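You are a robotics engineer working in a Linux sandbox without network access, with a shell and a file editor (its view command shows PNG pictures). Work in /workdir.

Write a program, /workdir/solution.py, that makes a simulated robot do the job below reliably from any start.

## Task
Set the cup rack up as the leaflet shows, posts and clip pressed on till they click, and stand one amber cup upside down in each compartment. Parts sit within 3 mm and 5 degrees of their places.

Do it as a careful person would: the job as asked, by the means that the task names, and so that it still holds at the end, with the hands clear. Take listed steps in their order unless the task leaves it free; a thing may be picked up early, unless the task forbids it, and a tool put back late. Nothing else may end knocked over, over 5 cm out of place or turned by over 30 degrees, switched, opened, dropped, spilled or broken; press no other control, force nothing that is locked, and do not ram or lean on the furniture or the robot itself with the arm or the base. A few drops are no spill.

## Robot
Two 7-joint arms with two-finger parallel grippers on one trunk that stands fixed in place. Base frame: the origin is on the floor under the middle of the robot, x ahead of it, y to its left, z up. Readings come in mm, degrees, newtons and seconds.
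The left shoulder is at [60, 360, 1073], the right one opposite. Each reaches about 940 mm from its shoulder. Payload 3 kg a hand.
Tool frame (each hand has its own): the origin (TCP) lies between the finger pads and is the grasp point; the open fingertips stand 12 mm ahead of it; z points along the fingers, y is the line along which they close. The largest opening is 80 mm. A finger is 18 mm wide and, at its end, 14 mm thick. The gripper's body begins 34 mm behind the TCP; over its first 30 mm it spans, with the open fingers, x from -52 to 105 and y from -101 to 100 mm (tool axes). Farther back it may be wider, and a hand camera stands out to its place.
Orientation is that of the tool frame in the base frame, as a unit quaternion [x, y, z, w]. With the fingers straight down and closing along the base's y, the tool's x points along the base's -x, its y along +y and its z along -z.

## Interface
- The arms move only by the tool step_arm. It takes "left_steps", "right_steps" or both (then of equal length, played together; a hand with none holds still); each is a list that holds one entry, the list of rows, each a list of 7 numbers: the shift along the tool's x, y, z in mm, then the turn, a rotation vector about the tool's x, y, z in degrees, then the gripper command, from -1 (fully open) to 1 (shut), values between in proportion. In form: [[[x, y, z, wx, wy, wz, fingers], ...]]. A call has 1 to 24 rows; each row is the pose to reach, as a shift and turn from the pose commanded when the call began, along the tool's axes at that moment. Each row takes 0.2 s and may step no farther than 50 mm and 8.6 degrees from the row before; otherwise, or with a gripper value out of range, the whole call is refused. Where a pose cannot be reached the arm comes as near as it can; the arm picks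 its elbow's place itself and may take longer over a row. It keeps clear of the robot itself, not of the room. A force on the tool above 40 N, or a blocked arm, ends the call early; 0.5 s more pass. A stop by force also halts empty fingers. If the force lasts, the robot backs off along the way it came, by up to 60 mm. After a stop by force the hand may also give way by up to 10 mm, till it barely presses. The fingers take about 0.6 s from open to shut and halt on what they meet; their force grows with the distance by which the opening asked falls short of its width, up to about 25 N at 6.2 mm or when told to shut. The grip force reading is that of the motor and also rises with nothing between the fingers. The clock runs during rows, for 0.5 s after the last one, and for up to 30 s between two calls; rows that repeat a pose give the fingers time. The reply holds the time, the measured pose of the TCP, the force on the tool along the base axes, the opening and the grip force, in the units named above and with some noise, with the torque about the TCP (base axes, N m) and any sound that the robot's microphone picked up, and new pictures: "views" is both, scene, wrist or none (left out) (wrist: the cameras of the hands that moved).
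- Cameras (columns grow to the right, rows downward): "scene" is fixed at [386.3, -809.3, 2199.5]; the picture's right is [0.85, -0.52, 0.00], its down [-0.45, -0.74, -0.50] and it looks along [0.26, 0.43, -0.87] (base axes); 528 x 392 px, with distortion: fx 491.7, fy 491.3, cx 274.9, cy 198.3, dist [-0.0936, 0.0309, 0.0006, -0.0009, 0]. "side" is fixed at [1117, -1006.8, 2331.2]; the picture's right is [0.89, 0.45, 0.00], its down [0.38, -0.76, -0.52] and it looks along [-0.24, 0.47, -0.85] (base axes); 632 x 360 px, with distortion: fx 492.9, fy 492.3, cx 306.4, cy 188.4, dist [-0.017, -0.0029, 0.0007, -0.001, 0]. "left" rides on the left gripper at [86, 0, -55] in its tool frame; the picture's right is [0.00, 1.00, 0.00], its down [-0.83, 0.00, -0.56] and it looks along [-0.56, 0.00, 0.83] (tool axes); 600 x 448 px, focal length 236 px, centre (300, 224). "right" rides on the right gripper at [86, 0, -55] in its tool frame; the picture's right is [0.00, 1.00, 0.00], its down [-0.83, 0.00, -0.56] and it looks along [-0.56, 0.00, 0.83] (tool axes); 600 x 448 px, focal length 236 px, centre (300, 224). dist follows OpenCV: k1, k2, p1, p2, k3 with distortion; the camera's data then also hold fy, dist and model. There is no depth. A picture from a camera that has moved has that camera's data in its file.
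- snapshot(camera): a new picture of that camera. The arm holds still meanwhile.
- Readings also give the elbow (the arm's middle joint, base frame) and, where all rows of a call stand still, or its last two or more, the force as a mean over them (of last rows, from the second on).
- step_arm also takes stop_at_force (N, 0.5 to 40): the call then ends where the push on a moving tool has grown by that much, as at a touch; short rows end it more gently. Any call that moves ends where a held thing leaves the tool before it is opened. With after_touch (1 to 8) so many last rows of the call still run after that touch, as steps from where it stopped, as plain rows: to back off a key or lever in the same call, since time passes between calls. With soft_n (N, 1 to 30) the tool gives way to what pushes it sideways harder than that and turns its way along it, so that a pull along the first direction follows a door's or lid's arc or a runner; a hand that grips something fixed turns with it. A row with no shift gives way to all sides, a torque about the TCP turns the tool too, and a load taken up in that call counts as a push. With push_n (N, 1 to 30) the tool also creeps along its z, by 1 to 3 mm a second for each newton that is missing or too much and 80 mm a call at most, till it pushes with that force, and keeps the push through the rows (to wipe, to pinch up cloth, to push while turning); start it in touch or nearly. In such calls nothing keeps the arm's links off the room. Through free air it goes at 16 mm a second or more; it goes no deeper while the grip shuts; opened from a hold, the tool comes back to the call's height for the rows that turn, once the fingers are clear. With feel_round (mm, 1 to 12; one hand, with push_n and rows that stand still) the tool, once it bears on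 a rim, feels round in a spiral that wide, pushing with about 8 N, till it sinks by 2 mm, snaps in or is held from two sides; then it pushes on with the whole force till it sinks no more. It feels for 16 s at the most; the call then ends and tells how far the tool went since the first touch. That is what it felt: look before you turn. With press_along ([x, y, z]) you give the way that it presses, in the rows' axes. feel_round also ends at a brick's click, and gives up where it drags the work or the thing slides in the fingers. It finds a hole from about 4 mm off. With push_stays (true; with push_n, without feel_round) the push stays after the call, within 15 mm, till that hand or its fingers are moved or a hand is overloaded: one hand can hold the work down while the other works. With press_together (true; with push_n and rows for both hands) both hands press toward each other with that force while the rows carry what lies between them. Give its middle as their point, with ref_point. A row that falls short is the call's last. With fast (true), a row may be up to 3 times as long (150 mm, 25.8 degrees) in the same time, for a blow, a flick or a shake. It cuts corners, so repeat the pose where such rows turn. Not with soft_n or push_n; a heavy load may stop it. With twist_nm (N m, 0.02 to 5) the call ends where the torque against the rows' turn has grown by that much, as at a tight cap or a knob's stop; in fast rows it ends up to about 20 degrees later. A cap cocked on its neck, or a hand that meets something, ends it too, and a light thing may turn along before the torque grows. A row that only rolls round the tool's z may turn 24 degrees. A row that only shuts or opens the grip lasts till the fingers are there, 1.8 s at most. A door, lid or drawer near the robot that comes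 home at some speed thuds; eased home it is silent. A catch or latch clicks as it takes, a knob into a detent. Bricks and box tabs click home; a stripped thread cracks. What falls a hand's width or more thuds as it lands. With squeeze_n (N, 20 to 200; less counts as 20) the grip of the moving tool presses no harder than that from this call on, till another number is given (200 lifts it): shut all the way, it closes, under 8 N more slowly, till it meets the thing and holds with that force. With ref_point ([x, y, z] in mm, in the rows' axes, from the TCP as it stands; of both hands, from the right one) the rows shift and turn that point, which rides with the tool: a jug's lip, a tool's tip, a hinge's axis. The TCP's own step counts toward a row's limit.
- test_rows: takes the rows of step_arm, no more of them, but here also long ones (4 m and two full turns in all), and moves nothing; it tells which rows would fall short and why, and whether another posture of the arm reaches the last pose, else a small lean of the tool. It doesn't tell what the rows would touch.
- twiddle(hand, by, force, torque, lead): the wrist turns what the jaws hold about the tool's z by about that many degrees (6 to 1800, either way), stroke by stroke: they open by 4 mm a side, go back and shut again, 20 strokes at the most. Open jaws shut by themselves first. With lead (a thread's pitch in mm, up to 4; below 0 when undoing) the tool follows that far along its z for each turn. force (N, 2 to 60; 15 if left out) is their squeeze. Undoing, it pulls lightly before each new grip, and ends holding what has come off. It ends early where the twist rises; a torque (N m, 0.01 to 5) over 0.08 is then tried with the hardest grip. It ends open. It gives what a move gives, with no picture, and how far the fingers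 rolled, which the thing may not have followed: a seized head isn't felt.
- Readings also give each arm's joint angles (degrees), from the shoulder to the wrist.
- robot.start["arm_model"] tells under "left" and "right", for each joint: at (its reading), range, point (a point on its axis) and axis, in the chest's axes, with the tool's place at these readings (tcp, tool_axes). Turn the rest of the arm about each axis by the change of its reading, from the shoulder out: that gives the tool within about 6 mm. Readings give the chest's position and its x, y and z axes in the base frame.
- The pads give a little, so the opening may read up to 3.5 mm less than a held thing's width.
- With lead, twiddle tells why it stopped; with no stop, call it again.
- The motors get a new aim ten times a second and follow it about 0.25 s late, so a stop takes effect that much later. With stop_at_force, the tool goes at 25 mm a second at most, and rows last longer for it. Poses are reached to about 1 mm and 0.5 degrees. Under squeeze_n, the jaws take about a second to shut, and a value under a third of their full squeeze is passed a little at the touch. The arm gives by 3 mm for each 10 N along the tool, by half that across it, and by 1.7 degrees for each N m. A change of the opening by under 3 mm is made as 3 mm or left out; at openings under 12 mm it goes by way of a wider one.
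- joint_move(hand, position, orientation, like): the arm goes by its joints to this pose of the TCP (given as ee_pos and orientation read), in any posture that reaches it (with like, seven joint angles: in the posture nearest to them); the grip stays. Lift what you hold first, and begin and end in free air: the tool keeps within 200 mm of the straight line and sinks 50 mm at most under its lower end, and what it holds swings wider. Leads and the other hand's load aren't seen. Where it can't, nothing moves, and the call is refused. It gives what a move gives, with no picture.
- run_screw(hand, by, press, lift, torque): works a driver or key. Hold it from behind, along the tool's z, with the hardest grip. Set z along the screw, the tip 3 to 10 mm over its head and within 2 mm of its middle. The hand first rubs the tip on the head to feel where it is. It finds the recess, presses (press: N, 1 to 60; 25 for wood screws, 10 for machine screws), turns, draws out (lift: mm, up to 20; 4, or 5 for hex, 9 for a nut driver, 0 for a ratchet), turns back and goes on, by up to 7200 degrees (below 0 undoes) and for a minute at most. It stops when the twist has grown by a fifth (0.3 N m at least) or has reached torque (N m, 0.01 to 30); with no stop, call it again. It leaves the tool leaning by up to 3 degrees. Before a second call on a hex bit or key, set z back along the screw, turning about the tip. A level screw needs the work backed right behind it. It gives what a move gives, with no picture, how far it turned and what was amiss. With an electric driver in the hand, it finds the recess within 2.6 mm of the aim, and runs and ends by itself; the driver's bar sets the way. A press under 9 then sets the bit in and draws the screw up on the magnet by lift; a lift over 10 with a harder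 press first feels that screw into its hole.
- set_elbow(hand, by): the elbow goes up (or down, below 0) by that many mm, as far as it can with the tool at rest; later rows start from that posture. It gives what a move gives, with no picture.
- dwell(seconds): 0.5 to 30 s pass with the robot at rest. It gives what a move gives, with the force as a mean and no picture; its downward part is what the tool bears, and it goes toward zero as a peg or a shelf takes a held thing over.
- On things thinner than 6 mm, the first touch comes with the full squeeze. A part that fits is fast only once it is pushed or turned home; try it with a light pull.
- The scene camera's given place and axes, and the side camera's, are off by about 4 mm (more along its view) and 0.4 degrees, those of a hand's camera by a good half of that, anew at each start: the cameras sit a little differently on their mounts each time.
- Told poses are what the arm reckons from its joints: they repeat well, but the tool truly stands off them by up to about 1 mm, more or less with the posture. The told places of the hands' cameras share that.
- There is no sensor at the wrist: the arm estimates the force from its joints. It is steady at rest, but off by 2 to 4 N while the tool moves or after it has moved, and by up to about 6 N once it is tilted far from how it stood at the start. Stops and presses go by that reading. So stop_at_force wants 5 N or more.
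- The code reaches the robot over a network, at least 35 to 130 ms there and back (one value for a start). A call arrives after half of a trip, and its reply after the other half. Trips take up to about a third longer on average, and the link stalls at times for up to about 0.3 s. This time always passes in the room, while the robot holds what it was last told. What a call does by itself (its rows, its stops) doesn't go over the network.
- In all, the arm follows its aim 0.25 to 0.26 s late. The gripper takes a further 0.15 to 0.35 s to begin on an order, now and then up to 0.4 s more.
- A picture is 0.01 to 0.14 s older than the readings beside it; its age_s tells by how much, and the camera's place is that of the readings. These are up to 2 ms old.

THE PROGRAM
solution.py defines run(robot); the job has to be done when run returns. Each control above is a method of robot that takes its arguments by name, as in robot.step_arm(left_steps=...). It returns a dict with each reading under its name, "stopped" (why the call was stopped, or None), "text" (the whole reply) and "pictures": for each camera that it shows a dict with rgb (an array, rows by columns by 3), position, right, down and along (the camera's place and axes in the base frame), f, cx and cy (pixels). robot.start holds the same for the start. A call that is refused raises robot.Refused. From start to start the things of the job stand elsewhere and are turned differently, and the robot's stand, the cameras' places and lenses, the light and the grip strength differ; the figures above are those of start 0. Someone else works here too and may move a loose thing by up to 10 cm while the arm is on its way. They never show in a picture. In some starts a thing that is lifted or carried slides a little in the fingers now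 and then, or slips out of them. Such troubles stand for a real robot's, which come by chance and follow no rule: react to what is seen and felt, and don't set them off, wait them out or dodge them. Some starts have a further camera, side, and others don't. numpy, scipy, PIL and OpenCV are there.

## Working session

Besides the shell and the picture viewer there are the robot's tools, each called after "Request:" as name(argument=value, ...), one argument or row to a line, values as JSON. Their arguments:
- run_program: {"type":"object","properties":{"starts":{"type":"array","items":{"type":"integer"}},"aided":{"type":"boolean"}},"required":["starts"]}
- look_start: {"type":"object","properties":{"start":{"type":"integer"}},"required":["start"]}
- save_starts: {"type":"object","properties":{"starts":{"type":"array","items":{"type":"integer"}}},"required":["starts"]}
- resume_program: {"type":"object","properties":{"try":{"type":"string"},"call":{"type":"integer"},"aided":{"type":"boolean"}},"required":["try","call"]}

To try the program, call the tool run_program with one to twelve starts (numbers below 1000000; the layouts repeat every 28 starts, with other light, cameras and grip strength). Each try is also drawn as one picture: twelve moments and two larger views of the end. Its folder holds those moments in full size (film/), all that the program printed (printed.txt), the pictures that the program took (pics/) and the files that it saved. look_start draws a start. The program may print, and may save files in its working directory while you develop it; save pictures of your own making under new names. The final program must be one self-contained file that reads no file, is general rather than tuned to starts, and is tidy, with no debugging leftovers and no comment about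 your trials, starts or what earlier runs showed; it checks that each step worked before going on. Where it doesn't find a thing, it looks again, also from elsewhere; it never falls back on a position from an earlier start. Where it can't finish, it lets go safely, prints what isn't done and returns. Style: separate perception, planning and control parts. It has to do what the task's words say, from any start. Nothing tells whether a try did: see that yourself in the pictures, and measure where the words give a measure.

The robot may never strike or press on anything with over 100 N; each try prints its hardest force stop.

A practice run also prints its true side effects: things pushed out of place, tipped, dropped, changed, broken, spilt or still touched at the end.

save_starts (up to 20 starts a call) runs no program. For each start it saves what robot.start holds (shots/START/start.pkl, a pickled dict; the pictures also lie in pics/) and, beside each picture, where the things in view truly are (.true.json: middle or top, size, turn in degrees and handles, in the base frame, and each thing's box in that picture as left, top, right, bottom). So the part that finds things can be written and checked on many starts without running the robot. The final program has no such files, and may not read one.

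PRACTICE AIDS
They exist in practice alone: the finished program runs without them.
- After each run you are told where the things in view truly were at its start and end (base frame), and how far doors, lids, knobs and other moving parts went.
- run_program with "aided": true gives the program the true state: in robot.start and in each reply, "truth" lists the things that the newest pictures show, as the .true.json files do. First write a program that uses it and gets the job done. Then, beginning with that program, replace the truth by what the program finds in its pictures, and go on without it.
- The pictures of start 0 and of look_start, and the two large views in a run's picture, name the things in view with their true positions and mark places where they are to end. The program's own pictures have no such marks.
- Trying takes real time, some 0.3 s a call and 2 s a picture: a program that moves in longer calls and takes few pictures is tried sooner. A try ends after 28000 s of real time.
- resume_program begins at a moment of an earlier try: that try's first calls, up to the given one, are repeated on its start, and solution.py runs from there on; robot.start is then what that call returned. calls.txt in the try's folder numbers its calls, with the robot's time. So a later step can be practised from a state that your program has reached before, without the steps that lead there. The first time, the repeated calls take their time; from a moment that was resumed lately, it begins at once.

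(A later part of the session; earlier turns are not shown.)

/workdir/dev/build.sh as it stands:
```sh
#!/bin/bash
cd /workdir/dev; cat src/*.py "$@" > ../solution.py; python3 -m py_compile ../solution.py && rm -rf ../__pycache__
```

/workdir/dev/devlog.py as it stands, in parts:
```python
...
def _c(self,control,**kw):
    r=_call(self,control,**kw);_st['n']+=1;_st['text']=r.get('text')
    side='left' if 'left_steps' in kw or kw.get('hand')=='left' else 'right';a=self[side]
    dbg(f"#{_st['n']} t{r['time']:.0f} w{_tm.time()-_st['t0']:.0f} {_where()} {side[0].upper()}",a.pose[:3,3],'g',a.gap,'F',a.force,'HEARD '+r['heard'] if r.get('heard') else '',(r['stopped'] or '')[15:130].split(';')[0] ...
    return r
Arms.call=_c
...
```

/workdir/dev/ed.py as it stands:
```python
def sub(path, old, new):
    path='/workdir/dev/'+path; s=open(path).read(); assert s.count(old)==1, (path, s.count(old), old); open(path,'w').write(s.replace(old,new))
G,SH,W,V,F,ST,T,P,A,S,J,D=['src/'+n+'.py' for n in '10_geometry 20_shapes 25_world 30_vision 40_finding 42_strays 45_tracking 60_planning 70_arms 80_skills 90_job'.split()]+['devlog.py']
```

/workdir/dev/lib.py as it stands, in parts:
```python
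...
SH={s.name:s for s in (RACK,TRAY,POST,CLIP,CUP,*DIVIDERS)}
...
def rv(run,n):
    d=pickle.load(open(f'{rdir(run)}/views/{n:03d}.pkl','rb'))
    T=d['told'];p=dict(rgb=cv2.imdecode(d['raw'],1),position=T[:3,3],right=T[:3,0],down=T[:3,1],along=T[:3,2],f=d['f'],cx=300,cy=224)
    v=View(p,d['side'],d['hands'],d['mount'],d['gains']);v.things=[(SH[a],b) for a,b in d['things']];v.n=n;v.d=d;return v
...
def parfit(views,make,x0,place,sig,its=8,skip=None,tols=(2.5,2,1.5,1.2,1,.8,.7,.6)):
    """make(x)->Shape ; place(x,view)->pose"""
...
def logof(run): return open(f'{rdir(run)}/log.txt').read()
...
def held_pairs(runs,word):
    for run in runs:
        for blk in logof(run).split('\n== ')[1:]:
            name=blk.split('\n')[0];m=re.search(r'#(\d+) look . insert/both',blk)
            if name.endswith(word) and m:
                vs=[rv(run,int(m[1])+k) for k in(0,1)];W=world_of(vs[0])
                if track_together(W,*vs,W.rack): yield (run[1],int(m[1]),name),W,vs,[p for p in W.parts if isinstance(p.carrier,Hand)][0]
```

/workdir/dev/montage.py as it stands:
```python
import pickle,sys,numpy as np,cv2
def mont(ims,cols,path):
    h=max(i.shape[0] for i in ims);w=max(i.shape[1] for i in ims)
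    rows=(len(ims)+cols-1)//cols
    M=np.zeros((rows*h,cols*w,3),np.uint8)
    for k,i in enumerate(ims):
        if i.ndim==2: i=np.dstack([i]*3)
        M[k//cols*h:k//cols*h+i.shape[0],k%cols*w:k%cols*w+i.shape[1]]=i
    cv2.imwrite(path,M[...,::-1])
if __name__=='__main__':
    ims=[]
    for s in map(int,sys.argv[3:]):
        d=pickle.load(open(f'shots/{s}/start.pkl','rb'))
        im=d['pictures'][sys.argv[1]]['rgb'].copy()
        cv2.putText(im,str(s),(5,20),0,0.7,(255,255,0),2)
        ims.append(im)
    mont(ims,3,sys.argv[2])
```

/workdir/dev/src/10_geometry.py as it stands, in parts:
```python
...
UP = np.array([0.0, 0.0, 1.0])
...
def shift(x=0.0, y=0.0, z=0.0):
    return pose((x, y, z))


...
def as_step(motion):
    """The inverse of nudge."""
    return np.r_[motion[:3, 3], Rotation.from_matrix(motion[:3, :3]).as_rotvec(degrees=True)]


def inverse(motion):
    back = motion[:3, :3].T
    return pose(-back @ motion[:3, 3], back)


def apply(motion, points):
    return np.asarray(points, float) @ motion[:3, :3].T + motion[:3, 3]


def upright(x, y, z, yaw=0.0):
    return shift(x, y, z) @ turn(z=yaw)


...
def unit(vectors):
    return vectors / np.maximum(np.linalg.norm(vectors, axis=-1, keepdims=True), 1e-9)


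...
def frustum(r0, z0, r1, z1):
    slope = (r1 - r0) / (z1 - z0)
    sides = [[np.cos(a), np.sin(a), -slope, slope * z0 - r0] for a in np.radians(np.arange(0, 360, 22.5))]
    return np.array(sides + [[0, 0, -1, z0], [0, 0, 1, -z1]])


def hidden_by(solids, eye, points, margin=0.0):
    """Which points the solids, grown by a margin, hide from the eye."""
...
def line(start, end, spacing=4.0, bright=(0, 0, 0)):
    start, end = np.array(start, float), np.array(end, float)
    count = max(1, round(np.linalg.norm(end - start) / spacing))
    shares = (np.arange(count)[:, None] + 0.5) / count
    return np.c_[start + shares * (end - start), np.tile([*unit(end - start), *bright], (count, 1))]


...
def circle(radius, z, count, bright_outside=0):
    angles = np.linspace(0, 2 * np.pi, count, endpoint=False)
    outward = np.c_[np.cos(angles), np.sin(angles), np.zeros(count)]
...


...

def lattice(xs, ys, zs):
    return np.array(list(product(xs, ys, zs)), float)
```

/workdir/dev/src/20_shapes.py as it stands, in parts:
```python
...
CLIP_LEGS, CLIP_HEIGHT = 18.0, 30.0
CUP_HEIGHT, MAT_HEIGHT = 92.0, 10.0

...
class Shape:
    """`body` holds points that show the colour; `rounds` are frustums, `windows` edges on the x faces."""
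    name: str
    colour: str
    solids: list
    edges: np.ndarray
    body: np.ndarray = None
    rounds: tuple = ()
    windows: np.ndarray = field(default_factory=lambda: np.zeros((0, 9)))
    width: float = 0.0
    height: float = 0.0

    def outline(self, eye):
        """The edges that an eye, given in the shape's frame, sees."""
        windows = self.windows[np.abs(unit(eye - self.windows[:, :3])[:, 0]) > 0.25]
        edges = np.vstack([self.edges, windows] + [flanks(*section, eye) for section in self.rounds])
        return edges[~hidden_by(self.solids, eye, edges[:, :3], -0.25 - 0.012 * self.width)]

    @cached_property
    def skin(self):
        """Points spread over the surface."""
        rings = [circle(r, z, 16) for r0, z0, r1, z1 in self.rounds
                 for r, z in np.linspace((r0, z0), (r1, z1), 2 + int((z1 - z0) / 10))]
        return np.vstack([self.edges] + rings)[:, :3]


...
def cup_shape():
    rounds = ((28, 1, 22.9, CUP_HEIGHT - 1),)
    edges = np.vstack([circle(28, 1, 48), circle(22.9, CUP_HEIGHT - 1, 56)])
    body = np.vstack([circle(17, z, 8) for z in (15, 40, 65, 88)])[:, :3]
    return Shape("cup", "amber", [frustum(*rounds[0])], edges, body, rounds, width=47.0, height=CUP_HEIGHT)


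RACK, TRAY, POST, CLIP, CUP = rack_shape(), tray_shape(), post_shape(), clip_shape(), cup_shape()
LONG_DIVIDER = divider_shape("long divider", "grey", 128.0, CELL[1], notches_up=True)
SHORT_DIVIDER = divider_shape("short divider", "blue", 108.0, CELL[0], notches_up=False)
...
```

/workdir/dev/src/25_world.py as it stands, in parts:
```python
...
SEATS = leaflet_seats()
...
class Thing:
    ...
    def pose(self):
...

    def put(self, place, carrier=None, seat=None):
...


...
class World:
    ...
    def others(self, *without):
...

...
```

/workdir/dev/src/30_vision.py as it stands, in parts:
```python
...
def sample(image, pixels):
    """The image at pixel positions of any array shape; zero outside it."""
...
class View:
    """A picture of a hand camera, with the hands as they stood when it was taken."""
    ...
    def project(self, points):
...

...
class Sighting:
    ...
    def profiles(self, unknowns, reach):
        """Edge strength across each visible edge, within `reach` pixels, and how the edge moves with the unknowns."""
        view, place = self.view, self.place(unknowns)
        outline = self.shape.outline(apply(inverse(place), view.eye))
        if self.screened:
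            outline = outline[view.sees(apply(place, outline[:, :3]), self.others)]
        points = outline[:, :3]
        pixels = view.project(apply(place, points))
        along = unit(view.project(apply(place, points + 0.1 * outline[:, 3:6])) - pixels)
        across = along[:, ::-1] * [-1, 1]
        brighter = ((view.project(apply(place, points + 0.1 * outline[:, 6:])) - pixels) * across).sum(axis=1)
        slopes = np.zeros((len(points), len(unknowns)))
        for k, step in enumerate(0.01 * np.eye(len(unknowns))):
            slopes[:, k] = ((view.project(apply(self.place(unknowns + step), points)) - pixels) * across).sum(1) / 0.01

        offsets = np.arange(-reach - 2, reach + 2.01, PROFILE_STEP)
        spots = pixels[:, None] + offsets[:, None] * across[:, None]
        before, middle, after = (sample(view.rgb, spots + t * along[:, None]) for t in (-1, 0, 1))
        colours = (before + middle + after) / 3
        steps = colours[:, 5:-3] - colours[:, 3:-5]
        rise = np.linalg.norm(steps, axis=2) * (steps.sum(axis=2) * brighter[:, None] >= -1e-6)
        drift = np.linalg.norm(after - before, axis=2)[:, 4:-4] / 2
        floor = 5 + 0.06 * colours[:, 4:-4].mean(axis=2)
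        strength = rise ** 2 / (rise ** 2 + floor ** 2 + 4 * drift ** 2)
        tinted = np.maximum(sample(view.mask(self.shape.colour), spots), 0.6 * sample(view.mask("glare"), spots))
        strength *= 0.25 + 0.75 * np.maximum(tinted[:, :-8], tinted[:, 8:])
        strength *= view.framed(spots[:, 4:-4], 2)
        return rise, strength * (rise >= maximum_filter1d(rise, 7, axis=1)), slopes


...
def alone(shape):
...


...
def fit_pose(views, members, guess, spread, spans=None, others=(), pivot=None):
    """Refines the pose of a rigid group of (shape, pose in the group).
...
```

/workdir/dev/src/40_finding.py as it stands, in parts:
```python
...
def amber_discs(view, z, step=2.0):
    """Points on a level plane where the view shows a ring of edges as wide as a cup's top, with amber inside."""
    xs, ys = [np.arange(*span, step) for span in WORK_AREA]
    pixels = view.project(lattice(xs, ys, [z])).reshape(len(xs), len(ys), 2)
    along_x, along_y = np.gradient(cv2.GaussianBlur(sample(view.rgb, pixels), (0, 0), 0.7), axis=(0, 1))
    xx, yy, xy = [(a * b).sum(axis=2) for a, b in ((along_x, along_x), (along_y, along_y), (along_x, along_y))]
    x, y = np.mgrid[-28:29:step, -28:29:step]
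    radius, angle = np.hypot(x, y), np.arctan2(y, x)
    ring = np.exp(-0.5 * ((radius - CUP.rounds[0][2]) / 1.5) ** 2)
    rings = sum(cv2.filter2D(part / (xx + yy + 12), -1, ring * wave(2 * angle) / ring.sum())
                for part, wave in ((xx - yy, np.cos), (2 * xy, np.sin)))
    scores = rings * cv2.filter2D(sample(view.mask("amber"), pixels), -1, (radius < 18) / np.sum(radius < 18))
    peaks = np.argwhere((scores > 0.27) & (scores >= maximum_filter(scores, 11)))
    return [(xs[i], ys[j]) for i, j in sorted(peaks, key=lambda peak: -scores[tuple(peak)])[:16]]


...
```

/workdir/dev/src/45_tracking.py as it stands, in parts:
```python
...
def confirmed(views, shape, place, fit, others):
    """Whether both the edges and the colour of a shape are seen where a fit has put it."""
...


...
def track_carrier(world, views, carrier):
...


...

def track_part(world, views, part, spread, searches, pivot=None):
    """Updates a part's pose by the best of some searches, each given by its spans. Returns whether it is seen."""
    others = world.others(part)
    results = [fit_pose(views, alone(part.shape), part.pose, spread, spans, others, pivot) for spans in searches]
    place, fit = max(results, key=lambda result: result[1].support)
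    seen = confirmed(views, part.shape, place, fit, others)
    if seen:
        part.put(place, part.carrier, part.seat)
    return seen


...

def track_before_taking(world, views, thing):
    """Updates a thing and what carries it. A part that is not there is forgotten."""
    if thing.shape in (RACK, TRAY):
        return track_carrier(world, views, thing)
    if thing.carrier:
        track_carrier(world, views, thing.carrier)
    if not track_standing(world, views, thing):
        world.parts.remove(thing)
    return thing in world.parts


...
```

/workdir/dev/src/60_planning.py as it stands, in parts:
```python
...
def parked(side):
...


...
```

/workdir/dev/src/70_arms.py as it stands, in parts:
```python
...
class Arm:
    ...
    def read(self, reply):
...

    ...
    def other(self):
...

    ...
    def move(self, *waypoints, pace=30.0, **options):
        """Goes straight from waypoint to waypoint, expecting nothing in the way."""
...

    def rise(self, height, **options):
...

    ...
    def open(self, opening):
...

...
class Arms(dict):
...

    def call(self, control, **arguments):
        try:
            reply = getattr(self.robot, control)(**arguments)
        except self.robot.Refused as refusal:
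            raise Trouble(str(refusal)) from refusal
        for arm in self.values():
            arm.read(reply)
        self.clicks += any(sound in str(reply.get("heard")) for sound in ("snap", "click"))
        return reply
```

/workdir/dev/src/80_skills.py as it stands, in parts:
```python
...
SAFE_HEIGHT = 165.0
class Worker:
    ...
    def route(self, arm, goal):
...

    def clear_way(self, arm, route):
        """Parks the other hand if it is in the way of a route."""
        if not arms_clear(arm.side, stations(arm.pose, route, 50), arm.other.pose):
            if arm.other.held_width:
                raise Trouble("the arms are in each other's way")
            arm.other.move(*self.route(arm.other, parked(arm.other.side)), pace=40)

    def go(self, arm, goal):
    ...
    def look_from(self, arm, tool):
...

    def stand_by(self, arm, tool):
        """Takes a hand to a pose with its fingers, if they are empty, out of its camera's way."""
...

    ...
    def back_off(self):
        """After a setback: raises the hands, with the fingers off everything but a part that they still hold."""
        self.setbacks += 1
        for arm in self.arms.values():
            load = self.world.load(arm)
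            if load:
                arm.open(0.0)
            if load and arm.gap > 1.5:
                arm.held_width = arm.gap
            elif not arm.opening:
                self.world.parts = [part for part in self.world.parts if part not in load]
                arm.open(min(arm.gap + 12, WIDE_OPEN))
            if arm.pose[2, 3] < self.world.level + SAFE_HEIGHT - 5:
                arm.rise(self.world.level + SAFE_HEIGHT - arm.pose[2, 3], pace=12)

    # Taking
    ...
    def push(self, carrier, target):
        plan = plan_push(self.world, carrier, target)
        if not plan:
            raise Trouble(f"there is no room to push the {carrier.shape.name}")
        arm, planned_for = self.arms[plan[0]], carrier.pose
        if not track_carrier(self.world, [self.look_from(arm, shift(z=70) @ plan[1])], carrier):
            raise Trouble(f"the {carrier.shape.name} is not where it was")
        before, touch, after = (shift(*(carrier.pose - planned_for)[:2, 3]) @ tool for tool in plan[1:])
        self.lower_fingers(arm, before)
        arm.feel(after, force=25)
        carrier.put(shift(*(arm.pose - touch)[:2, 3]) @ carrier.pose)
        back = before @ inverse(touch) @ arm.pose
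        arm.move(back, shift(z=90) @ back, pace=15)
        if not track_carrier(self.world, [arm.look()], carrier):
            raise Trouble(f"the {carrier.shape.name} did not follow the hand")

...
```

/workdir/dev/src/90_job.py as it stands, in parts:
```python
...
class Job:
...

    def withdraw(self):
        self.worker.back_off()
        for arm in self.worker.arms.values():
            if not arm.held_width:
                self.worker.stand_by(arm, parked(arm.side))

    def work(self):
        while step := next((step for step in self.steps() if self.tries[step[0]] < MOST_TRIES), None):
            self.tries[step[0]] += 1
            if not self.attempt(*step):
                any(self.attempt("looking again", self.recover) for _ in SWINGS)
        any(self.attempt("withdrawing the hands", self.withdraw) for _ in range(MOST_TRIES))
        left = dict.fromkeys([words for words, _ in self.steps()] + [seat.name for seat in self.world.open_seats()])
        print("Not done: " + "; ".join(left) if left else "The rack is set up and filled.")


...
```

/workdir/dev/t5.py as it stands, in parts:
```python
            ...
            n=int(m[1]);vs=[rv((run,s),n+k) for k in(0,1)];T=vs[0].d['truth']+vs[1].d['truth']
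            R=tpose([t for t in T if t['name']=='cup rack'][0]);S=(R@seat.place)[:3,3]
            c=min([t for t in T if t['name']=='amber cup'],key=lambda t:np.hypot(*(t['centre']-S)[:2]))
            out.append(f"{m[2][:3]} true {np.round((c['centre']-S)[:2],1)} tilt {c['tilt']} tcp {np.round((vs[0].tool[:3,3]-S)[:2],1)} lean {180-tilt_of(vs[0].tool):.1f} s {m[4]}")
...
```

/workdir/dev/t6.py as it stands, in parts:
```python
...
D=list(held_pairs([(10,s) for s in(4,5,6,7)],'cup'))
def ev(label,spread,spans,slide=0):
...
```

View /tmp/a.png

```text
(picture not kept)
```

```bash
cd /workdir/dev; cat > q.py <<'E'
from t6 import *
import lib
m0=View.mask
def variant(k):
    def mask(s,c):
        if c!='amber': return m0(s,c)
        if ('w',k) not in s._masks: s._masks['w',k]=np.ones(s.raw.shape[:2],np.float32) if k==0 else cv2.dilate(m0(s,c),cv2.getStructuringElement(2,(k,k)))
        return s._masks['w',k]
    View.mask=mask
for k in(0,9,17):
    variant(k);print('k',k)
    b,_=ev('tight',(.3,.3,.3,.05,.05,.05),[None]);c,E=ev('free',(4,1,4,1,5,1),[(3,0,3,0,3,0),(14,0,14,0,14,0)]);print(np.sort(c/b)[-8:])
    b,E=ev('slid tight',(.3,.3,.3,.05,.05,.05),[None],1);c,_=ev('slid free',(4,1,4,1,5,1),[(3,0,3,0,3,0),(14,0,14,0,14,0)],1);print(np.sort(c/b)[:12])
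E
python3 q.py
```

```text
k 0
tight foot,z,tilt,signed mean [0.51 0.2  0.01 0.  ] max [1.13 0.61 0.03 0.03] sup [0.22 0.39 0.54]
free foot,z,tilt,signed mean [ 1.08  1.02  0.7  -0.56] max [3.21 2.72 3.22 0.84] sup [0.34 0.43 0.54]
[1.32 1.37 1.42 1.51 1.61 1.68 1.71 1.76]
slid tight foot,z,tilt,signed mean [3.9  4.81 2.59 0.52] max [9.95 8.03 5.92 5.77] sup [0.05 0.2  0.39]
slid free foot,z,tilt,signed mean [ 1.18  0.94  1.01 -0.63] max [3.43 2.72 3.41 2.98] sup [0.32 0.42 0.54]
[1.06 1.29 1.35 1.36 1.4  1.45 1.49 1.5  1.5  1.71 1.72 1.72]
k 9
tight foot,z,tilt,signed mean [0.49 0.18 0.01 0.  ] max [1.06 0.62 0.02 0.02] sup [0.17 0.33 0.5 ]
free foot,z,tilt,signed mean [ 1.12  0.87  0.92 -0.8 ] max [3.27 2.48 3.22 0.94] sup [0.3  0.37 0.5 ]
[1.33 1.4  1.43 1.53 1.54 1.69 1.76 1.79]
slid tight foot,z,tilt,signed mean [3.92 4.78 2.59 0.52] max [9.97 8.   5.92 5.77] sup [0.06 0.17 0.35]
slid free foot,z,tilt,signed mean [ 1.27  1.19  1.17 -0.66] max [ 3.42 10.83  4.17  4.17] sup [0.22 0.36 0.5 ]
[1.08 1.16 1.23 1.37 1.4  1.41 1.48 1.53 1.59 1.6  1.7  1.73]
k 17
tight foot,z,tilt,signed mean [0.51 0.19 0.01 0.  ] max [1.1  0.61 0.03 0.03] sup [0.2  0.36 0.52]
free foot,z,tilt,signed mean [ 1.09  0.86  0.84 -0.73] max [3.25 2.7  3.22 0.87] sup [0.32 0.4  0.52]
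[1.33 1.37 1.4  1.56 1.65 1.65 1.72 1.74]
slid tight foot,z,tilt,signed mean [3.9  4.78 2.59 0.52] max [9.96 8.01 5.92 5.77] sup [0.07 0.18 0.37]
slid free foot,z,tilt,signed mean [ 1.13  1.12  1.09 -0.81] max [3.43 8.4  4.12 3.08] sup [0.28 0.39 0.51]
[1.09 1.11 1.29 1.38 1.38 1.45 1.46 1.51 1.51 1.72 1.73 1.75]
```

```bash
cd /workdir/dev; python3 - <<'E'
from ed import *
sub(V,'''        tinted = np.maximum(sample(view.mask(self.shape.colour), spots), 0.6 * sample(view.mask("glare"), spots))
        strength *= 0.25 + 0.75 * np.maximum(tinted[:, :-8], tinted[:, 8:])
''','''        tinted = np.maximum(sample(view.mask(self.shape.colour), spots), 0.6 * sample(view.mask("glare"), spots))
        strength *= 0.75 if self.shape.glossy else 0.25 + 0.75 * np.maximum(tinted[:, :-8], tinted[:, 8:])
''')
sub(SH,'''    height: float = 0.0
''','''    height: float = 0.0
    glossy: bool = False
''')
sub(SH,'width=47.0, height=CUP_HEIGHT)','width=47.0, height=CUP_HEIGHT, glossy=True)')
E
cat > q.py <<'E'
from t6 import *
import lib
def make(x):
    r=((x[0],1,x[1],90),);return Shape('cup','amber',[frustum(*r[0])],np.vstack([circle(x[4],x[5],48),circle(x[2],x[3],56)]),CUP.body,r,width=47.,height=92,glossy=True)
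for k in(0,1,None):
    V=[]
    for key,W,vs,p in D:
        P,f=fit_pose(vs,alone(CUP),p.pose,(2,2,.01,.01,.01,.01),(2,2,0,0,0,0),W.others(p))
        for v in (vs if k is None else [vs[k]]): v.P=P;v.things=W.others(p);V.append(v)
    print(k,*parfit(V,make,[28,22.9,22.9,91,28,1],lambda x,v:v.P,[1]*6))
import cv2
ims=[]
for key,W,vs,p in D[2::10]:
    v=vs[0];a=np.radians(np.arange(0,360,1.2));e=apply(inverse(v.P),v.eye);a=a+np.arctan2(e[1],e[0]);r=np.arange(19,27,.05)
    X=np.stack([np.outer(r,np.cos(a)),np.outer(r,np.sin(a)),np.full((len(r),len(a)),91)],-1)
    im=sample(v.raw.astype(np.float32),v.project(apply(v.P,X))).astype(np.uint8);im[78,::4]=(0,255,255);ims.append(im)
mont(ims,4,'/tmp/a.png')
E
python3 q.py
```

```text
0 [27.87 23.29 22.97 91.28 27.97  0.93] 0.5130681576358737 5545 [0.03 0.04 0.02 0.02 0.04 0.14]
1 [27.71 22.75 22.07 92.49 28.25  0.99] 0.5615539497481095 4454 [0.07 0.08 0.12 0.07 0.11 0.13]
None [27.91 23.15 22.97 91.3  27.94  0.74] 0.5217738876330344 9800 [0.03 0.04 0.02 0.02 0.04 0.1 ]
```

View /tmp/a.png

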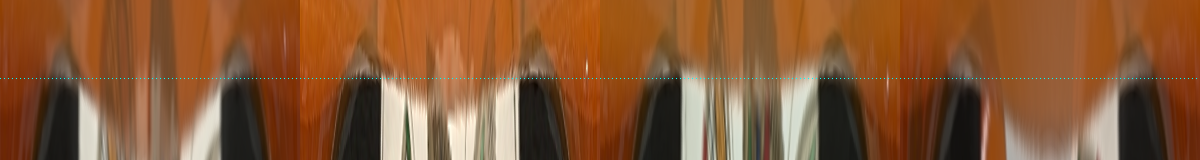

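```bash
cd /workdir/dev; python3 - <<'E'
from ed import *
sub(G,'''def lattice(''','''def rounded_rim(radius, z, fillet, eye):
    """The line along which the eye sees the rounded top edge of a round thing."""
    rim = circle(radius - fillet, z - fillet, 56)
    normals = unit(np.cross(rim[:, 3:6], rim[:, :3] - eye))
    bulge = np.sum(normals * (np.cross(rim[:, 3:6], UP) + UP), axis=1, keepdims=True)
    rim[:, :3] += fillet * normals * np.clip(bulge, -1, 1)
    return rim


def lattice(''')
sub(SH,'''    """`body` holds points that show the colour; `rounds` are frustums, `windows` edges on the x faces."""''','''    """What a thing looks like.

    `body` holds points that show the colour, `rounds` frustums, `rims` rounded top edges, and `windows`
    edges on the x faces. A glossy thing mirrors its surroundings along its outline.
    """''')
sub(SH,'''    rounds: tuple = ()
''','''    rounds: tuple = ()
    rims: tuple = ()
''')
sub(SH,'''        return edges[~hidden_by(self.solids, eye, edges[:, :3], -0.25 - 0.012 * self.width)]''','''        edges = edges[~hidden_by(self.solids, eye, edges[:, :3], -0.25 - 0.012 * self.width)]
        return np.vstack([edges] + [rounded_rim(*rim, eye) for rim in self.rims])''')
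sub(SH,'''    rounds = ((28, 1, 22.9, CUP_HEIGHT - 1),)
    edges = np.vstack([circle(28, 1, 48), circle(22.9, CUP_HEIGHT - 1, 56)])
''','''    wall = (27.9, 0.7, CUP_TOP_RADIUS, CUP_HEIGHT - 1)
''')
sub(SH,'''[frustum(*rounds[0])], edges, body, rounds, width=47.0, height=CUP_HEIGHT, glossy=True)''','''[frustum(*wall)], circle(*wall[:2], 48), body, (wall,),
                 ((CUP_TOP_RADIUS, CUP_HEIGHT, 1.5),), width=47.0, height=CUP_HEIGHT, glossy=True)''')
sub(SH,'CUP_HEIGHT, MAT_HEIGHT = 92.0, 10.0','CUP_HEIGHT, CUP_TOP_RADIUS, MAT_HEIGHT = 92.0, 23.0, 10.0')
sub(F,'CUP.rounds[0][2]','CUP_TOP_RADIUS')
E
cat > q.py <<'E'
from t6 import *
for fil in(.8,1.5,2.5):
    CUP.rims=((23,92,fil),);print(fil)
    b,_=ev('A',(1.5,.5,4,.05,.05,.05),[(2,0,3,0,0,0),(10,0,14,0,0,0)]);c,E=ev('B',(4,1,4,1,5,1),[(14,0,14,0,14,0)]);print(np.sort(c/b)[-8:])
CUP.rims=((23,92,1.5),)
b,E=ev('slid A',(1.5,.5,4,.05,.05,.05),[(2,0,3,0,0,0),(10,0,14,0,0,0)],1);c,_=ev('slid B',(4,1,4,1,5,1),[(14,0,14,0,14,0)],1);o=np.argsort(E[:,2]);print(E[o,2][::2],(c/b)[o][::2])
E
python3 q.py
```

```text
0.8
A foot,z,tilt,signed mean [ 0.85  0.67  0.   -0.  ] max [3.81 2.02 0.01 0.  ] sup [0.24 0.33 0.41]
B foot,z,tilt,signed mean [ 0.95  0.63  0.89 -0.72] max [3.12 2.07 3.29 1.76] sup [0.26 0.33 0.41]
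[1.03 1.04 1.05 1.06 1.06 1.07 1.1  1.24]
1.5
A foot,z,tilt,signed mean [ 0.85  0.74  0.   -0.  ] max [3.83 2.23 0.01 0.01] sup [0.24 0.33 0.42]
B foot,z,tilt,signed mean [ 0.92  0.76  0.84 -0.54] max [3.29 2.41 3.74 1.95] sup [0.24 0.33 0.42]
[1.04 1.04 1.05 1.05 1.06 1.07 1.08 1.21]
2.5
A foot,z,tilt,signed mean [0.86 1.03 0.   0.  ] max [3.87 2.57 0.01 0.01] sup [0.24 0.33 0.43]
B foot,z,tilt,signed mean [ 1.1   1.01  0.95 -0.52] max [2.94 2.91 4.13 1.84] sup [0.24 0.33 0.43]
[1.04 1.05 1.06 1.07 1.07 1.08 1.1  1.15]
slid A foot,z,tilt,signed mean [2.31 1.03 2.59 0.51] max [8.25 7.5  5.92 5.77] sup [0.17 0.25 0.36]
slid B foot,z,tilt,signed mean [ 1.15  0.75  1.03 -0.68] max [4.52 2.28 3.53 1.98] sup [0.26 0.33 0.42]
[0.   0.09 0.24 0.34 0.86 1.02 1.43 1.54 2.06 2.23 2.57 2.71 2.9  3.28 3.75 3.79 4.09 4.35 4.62 4.98 5.77] [1.01 1.04 1.02 1.03 1.32 1.13 1.2  1.36 1.2  1.28 1.32 1.11 2.23 1.2  1.84 1.66 1.8  1.36 1.49 1.5  1.9 ]
```

```bash
cd /workdir/dev; python3 - <<'E'
from ed import *
s=open(G).read();a=s.index('def rounded_rim');b=s.index('def lattice(');open(G,'w').write(s[:a]+s[b:])
sub(SH,'''`rounds` frustums, `rims` rounded top edges, and `windows`
    edges on the x faces. A glossy''','''`rounds` frustums and `windows` edges on the x faces.
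    A glossy''')
sub(SH,'''    rims: tuple = ()
''','')
sub(SH,'''        edges = edges[~hidden_by(self.solids, eye, edges[:, :3], -0.25 - 0.012 * self.width)]
        return np.vstack([edges] + [rounded_rim(*rim, eye) for rim in self.rims])''','''        return edges[~hidden_by(self.solids, eye, edges[:, :3], -0.25 - 0.012 * self.width)]''')
sub(SH,'''    wall = (27.9, 0.7, CUP_TOP_RADIUS, CUP_HEIGHT - 1)
''','''    wall = (27.9, 0.7, CUP_TOP_RADIUS, CUP_HEIGHT - 0.7)
    edges = np.vstack([circle(*wall[:2], 48), circle(*wall[2:], 56)])
''')
sub(SH,'''circle(*wall[:2], 48), body, (wall,),
                 ((CUP_TOP_RADIUS, CUP_HEIGHT, 1.5),), width''','''edges, body, (wall,), width''')
E
cat > q.py <<'E'
from t6 import *
b,EA=ev('A',(1.5,.5,4,.05,.05,.05),[(2,0,3,0,0,0),(10,0,14,0,0,0)]);c,E=ev('B',(4,1,4,1,5,1),[(14,0,14,0,14,0)]);print(np.sort(c/b)[-8:])
for (key,W,vs,p),e in zip(D,EA):
    if e[0]>1.5:
        T=vs[0].d['truth'];c=min([t for t in T if t['name']=='amber cup'],key=lambda t:np.hypot(*(t['centre']-p.pose[:3,3])[:2]));r=[t for t in T if t['name']=='cup rack'][0]
        P,f=fit_pose(vs,alone(CUP),p.pose,(1.5,.5,4,.05,.05,.05),(10,0,14,0,0,0),W.others(p),p.carrier.pose)
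        print(key,'true',np.subtract(c['centre'],r['centre'])[:2],c['tilt'],'prior',(p.pose-W.rack.pose)[:2,3],'fit',(P-W.rack.pose)[:2,3],'own',p.own[:3,3])
E
python3 q.py; grep -B12 "cup is not where" ../runs/010_start4/log.txt | cut -c1-140 | tail -7; grep -A60 "cup is not where" ../runs/010_start4/log.txt | grep "ok cup"| cut -c1-140
```

```text
A foot,z,tilt,signed mean [ 0.84  0.84  0.   -0.  ] max [3.86 2.42 0.01 0.01] sup [0.23 0.32 0.4 ]
B foot,z,tilt,signed mean [ 0.96  0.83  0.73 -0.45] max [3.45 2.53 3.54 3.54] sup [0.25 0.32 0.4 ]
[1.02 1.02 1.04 1.05 1.06 1.14 1.19 1.35]
(4, 215, 'far middle cup') true [71. -1.] 1 prior [72.6   0.04] fit [71.66 -1.35] own [ 0.73  0.38 82.74]
(4, 259, 'middle middle cup') true [-4.  0.] 0 prior [ 0.76 -0.48] fit [-3.01  0.33] own [ 0.12 -0.58 81.99]
(4, 273, 'middle right cup') true [ -1. -87.] 0 prior [  0.21 -86.42] fit [ -0.96 -87.45] own [-0.16  0.36 81.65]
(7, 373, 'near left cup') true [-75.  86.] 0 prior [-73.3   86.15] fit [-74.94  86.17] own [13.88 -0.05 81.15]
(7, 387, 'near middle cup') true [-75.  -2.] 1 prior [-73.33  -0.67] fit [-75.2   -1.78] own [ 7.51 -0.44 81.01]
(7, 401, 'near right cup') true [-73. -86.] 0 prior [-71.89 -86.65] fit [-74.86 -87.23] own [14.02 -1.36 80.62]
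    sits near left cup [ 0.9 -0.5 -0. ] [-0.8 -0.9 -0. ]
== near middle cup
   plan right cost 3.78 lean 5.2 roll 13.75 7.69 spare 25.75 215.54 cpu 0.3
#296 t562 w774 take/go R [ 856.3 -336.6  879.9] g 62.0 F [-0.3  1.7 -0.2]  
#297 look R fetch/take
    NO cup [ 857.8 -336.8  748.6] 0.0 d [ 0.7 -0.2  0.   0.   0.   0. ] s 0.01 152 c 0.0 1.0
TROUBLE the cup is not where it was
    ok cup [ 770.  -376.3  748.5] 0.0 d [ 0.1 -0.1 -0.1  0.  -0.  -0. ] s 0.42 265 c 0.93 1.0
    ok cup [ 855.  -505.9  748.7] 0.0 d [ 0.   0.5  0.1 -0.1 -0.   0. ] s 0.39 292 c 0.87 1.0
    ok cup [ 770.8 -372.3  748.4] 0.0 d [ 0.8  4.1 -0.1 -0.1 -0.1  0. ] s 0.34 307 c 0.86 1.0
    ok cup [ 770.1 -372.9  748.3] 0.0 d [-0.7 -0.6 -0.1  0.   0.   0. ] s 0.24 152 c 1.0 1.0
    ok cup [ 623.4 -124.1  813.4] 15.4 d [-0.1 -0.3 -2.1  0.9 -1.7  0. ] s 0.27 237 c 0.96 1.0
    ok cup [ 618.5 -124.5  746.5] 15.5 d [-2.2  0.2 -0.1 -0.3 -0.2 -0. ] s 0.3 221 c 0.83 0.94
```

```bash
cd /workdir/dev; python3 - <<'E'
from ed import *
s=open(T).read();a=s.index('def track_part(');b=s.index('def track_before_taking')
open(T,'w').write(s[:a]+'''def track_part(world, views, part, searches, pivot=None):
    """Updates a part's pose by the best of some searches (likelihood, spread, spans). Returns whether it is seen."""
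    others = world.others(part)
    results = [(likelihood, *fit_pose(views, alone(part.shape), part.pose, spread, spans, others, pivot))
               for likelihood, spread, spans in searches]
    _, place, fit = max(results, key=lambda result: result[0] * result[2].support)
    seen = confirmed(views, part.shape, place, fit, others)
    if seen:
        part.put(place, part.carrier, part.seat)
    return seen


def track_standing(world, views, part):
    spread = (2, 2, 0.5, 0.05, 0.05, 1)
    return track_part(world, views, part, [(1.0, spread, (5, 5, 0, 0, 0, 0)), (0.85, spread, (10, 14, 0, 0, 0, 0))])


def track_seated(world, views, part):
    return track_part(world, views, part, [(1.0, (3, 3, 1, 0.05, 0.05, 0.5), (5, 5, 0, 0, 0, 0)),
                                           (0.8, (3, 3, 3, 2, 2, 2), (8, 12, 10, 0, 0, 0))])


def track_held(world, views, part):
    """Between the pads, a part can slide along them and turn about their closing line."""
    slid, turned = (1.5, 0.8, 4, 0.1, 0.05, 0.1), (4, 1, 4, 1, 5, 1)
    searches = [(1.0, slid, (3, 0, 3, 0, 0, 0)), (0.95, slid, (14, 0, 14, 0, 0, 0)),
                (0.8 if part.shape.glossy else 0.92, turned, (3, 0, 3, 0, 4, 0)), (0.8, turned, (14, 0, 14, 0, 14, 0))]
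    return track_part(world, views, part, searches, part.carrier.pose)


'''+s[b:])
sub(S,'''        if not track_carrier(self.world, [self.look_from(arm, shift(z=70) @ plan[1])], carrier):''','''        self.clear_way(arm, [*plan[1:], shift(z=90) @ plan[-1]])
        if not track_carrier(self.world, [self.look_from(arm, shift(z=70) @ plan[1])], carrier):''')
sub(S,'''        self.setbacks += 1
        for arm in self.arms.values():
''','''        self.setbacks += 1
        for arm in self.arms.values():
''')
sub(S,'''            if arm.pose[2, 3] < self.world.level + SAFE_HEIGHT - 5:
                arm.rise(self.world.level + SAFE_HEIGHT - arm.pose[2, 3], pace=12)
''','''        for arm in self.arms.from_above():
            height = self.world.level + SAFE_HEIGHT - arm.pose[2, 3]
            if height > 5:
                self.clear_way(arm, [shift(z=height) @ arm.pose])
                arm.rise(height, pace=12)

    def withdraw(self):
        self.back_off()
        for arm in self.arms.from_above():
            if not arm.held_width:
                self.park(arm)
''')
sub(S,'''            arm.other.move(*self.route(arm.other, parked(arm.other.side)), pace=40)
''','''            self.park(arm.other)
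''')
sub(S,'''    def clear_way(''','''    def park(self, arm):
        arm.move(*self.route(arm, parked(arm.side)), pace=40)

    def clear_way(''')
sub(A,'''    def call(self''','''    def from_above(self):
        return sorted(self.values(), key=lambda arm: -arm.pose[2, 3])

    def call(self''')
sub(J,'''    def withdraw(self):
        self.worker.back_off()
        for arm in self.worker.arms.values():
            if not arm.held_width:
                self.worker.stand_by(arm, parked(arm.side))

''','')
sub(J,'self.withdraw)','self.worker.withdraw)')
sub(D,'''.split(';')[0])
''','''.split(';')[0],*[l for l in r['text'].split('\\n') if 'out of reach' in l])
''')
E
cat > q.py <<'E'
from lib import *
for word in('divider','post','clip'):
    E=[]
    for key,W,vs,p in held_pairs([(10,s) for s in(4,5,6,7)],word):
        o=p.own;ok=track_held(W,vs,p);E.append([ok,*abs(as_step(p.own@inverse(o)))])
    print(word,np.mean(E,0),np.max(E,0))
E
python3 q.py; python3 mock.py 0; ./build.sh devlog.py
cat > score.py <<'E'
"""true final offsets in the rack frame, from the last views of a run"""
from lib import *
def tpose(t): return upright(*t['centre'][:2],t['foot_top_z'][0],(t['yaw']+180)%180-90)
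NM={'long divider':LONG_DIVIDER,'short divider':SHORT_DIVIDER,'amber cup':CUP,'stacking post':POST}
for d in sorted(glob.glob(f'/workdir/runs/{int(sys.argv[1]):03d}_*'),key=lambda d:int(d.split('start')[1])):
    run=(int(sys.argv[1]),int(d.split('start')[1]));L=logof(run);n=int(re.findall(r'#(\d+) look',L)[-1]);v=rv(run,n);T=v.d['truth'] or [];out=''
    rk=[t for t in T if t['name']=='cup rack']
    if rk:
        R=upright(*tpose(rk[0])[:3,3],float(re.findall(r'ok rack \[.*?\] (\S+)',L)[-1]));e={}
        for t in T:
            if t['name'] in NM: e.setdefault(t['name'][-3:],[]).append(min(np.linalg.norm((R@s.place-tpose(t))[:3,3]) for s in SEATS if s.shape is NM[t['name']]))
        out=' '.join(f'{k}:{len(x)}/{max(x):.1f}' for k,x in e.items())
    print(run[1],out,'snaps',L.count('HEARD snap'),'thuds',L.count('HEARD thud'),'troubles',L.count('TROUBLE'),'Fmax',max(abs(float(x)) for m in re.findall(r' F \[(.*?)\]',L) for x in m.split()))
E
python3 score.py 10
```

```text
divider [1.   0.65 0.56 0.73 0.25 0.11 0.27] [1.   1.6  1.12 2.04 1.18 0.64 0.64]
post [1.   0.74 0.31 0.91 0.08 0.3  0.02] [1.   2.05 0.87 1.6  0.53 1.92 0.16]
clip [1.   0.97 0.52 1.5  0.11 0.61 0.11] [1.   1.55 0.86 1.88 0.32 1.41 0.24]
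The rack is set up and filled.
0 t 509 198 100 spare 16.2  cpu 6 R1 L-1 R12 L1 L14 L7 R0 L5 L0 L3 L1 R2 R1 R1 R1 R1 R1 R4 R4 R3
4 der:4/1.3 cup:9/2.7 ost:2/2.0 snaps 5 thuds 0 troubles 12 Fmax 25.3
5 der:4/0.8 cup:9/2.3 ost:2/0.6 snaps 5 thuds 0 troubles 0 Fmax 22.5
6 der:4/1.0 cup:9/2.9 ost:2/0.3 snaps 5 thuds 0 troubles 12 Fmax 23.0
7 der:4/1.0 cup:9/2.2 ost:2/0.9 snaps 5 thuds 0 troubles 3 Fmax 21.4
```

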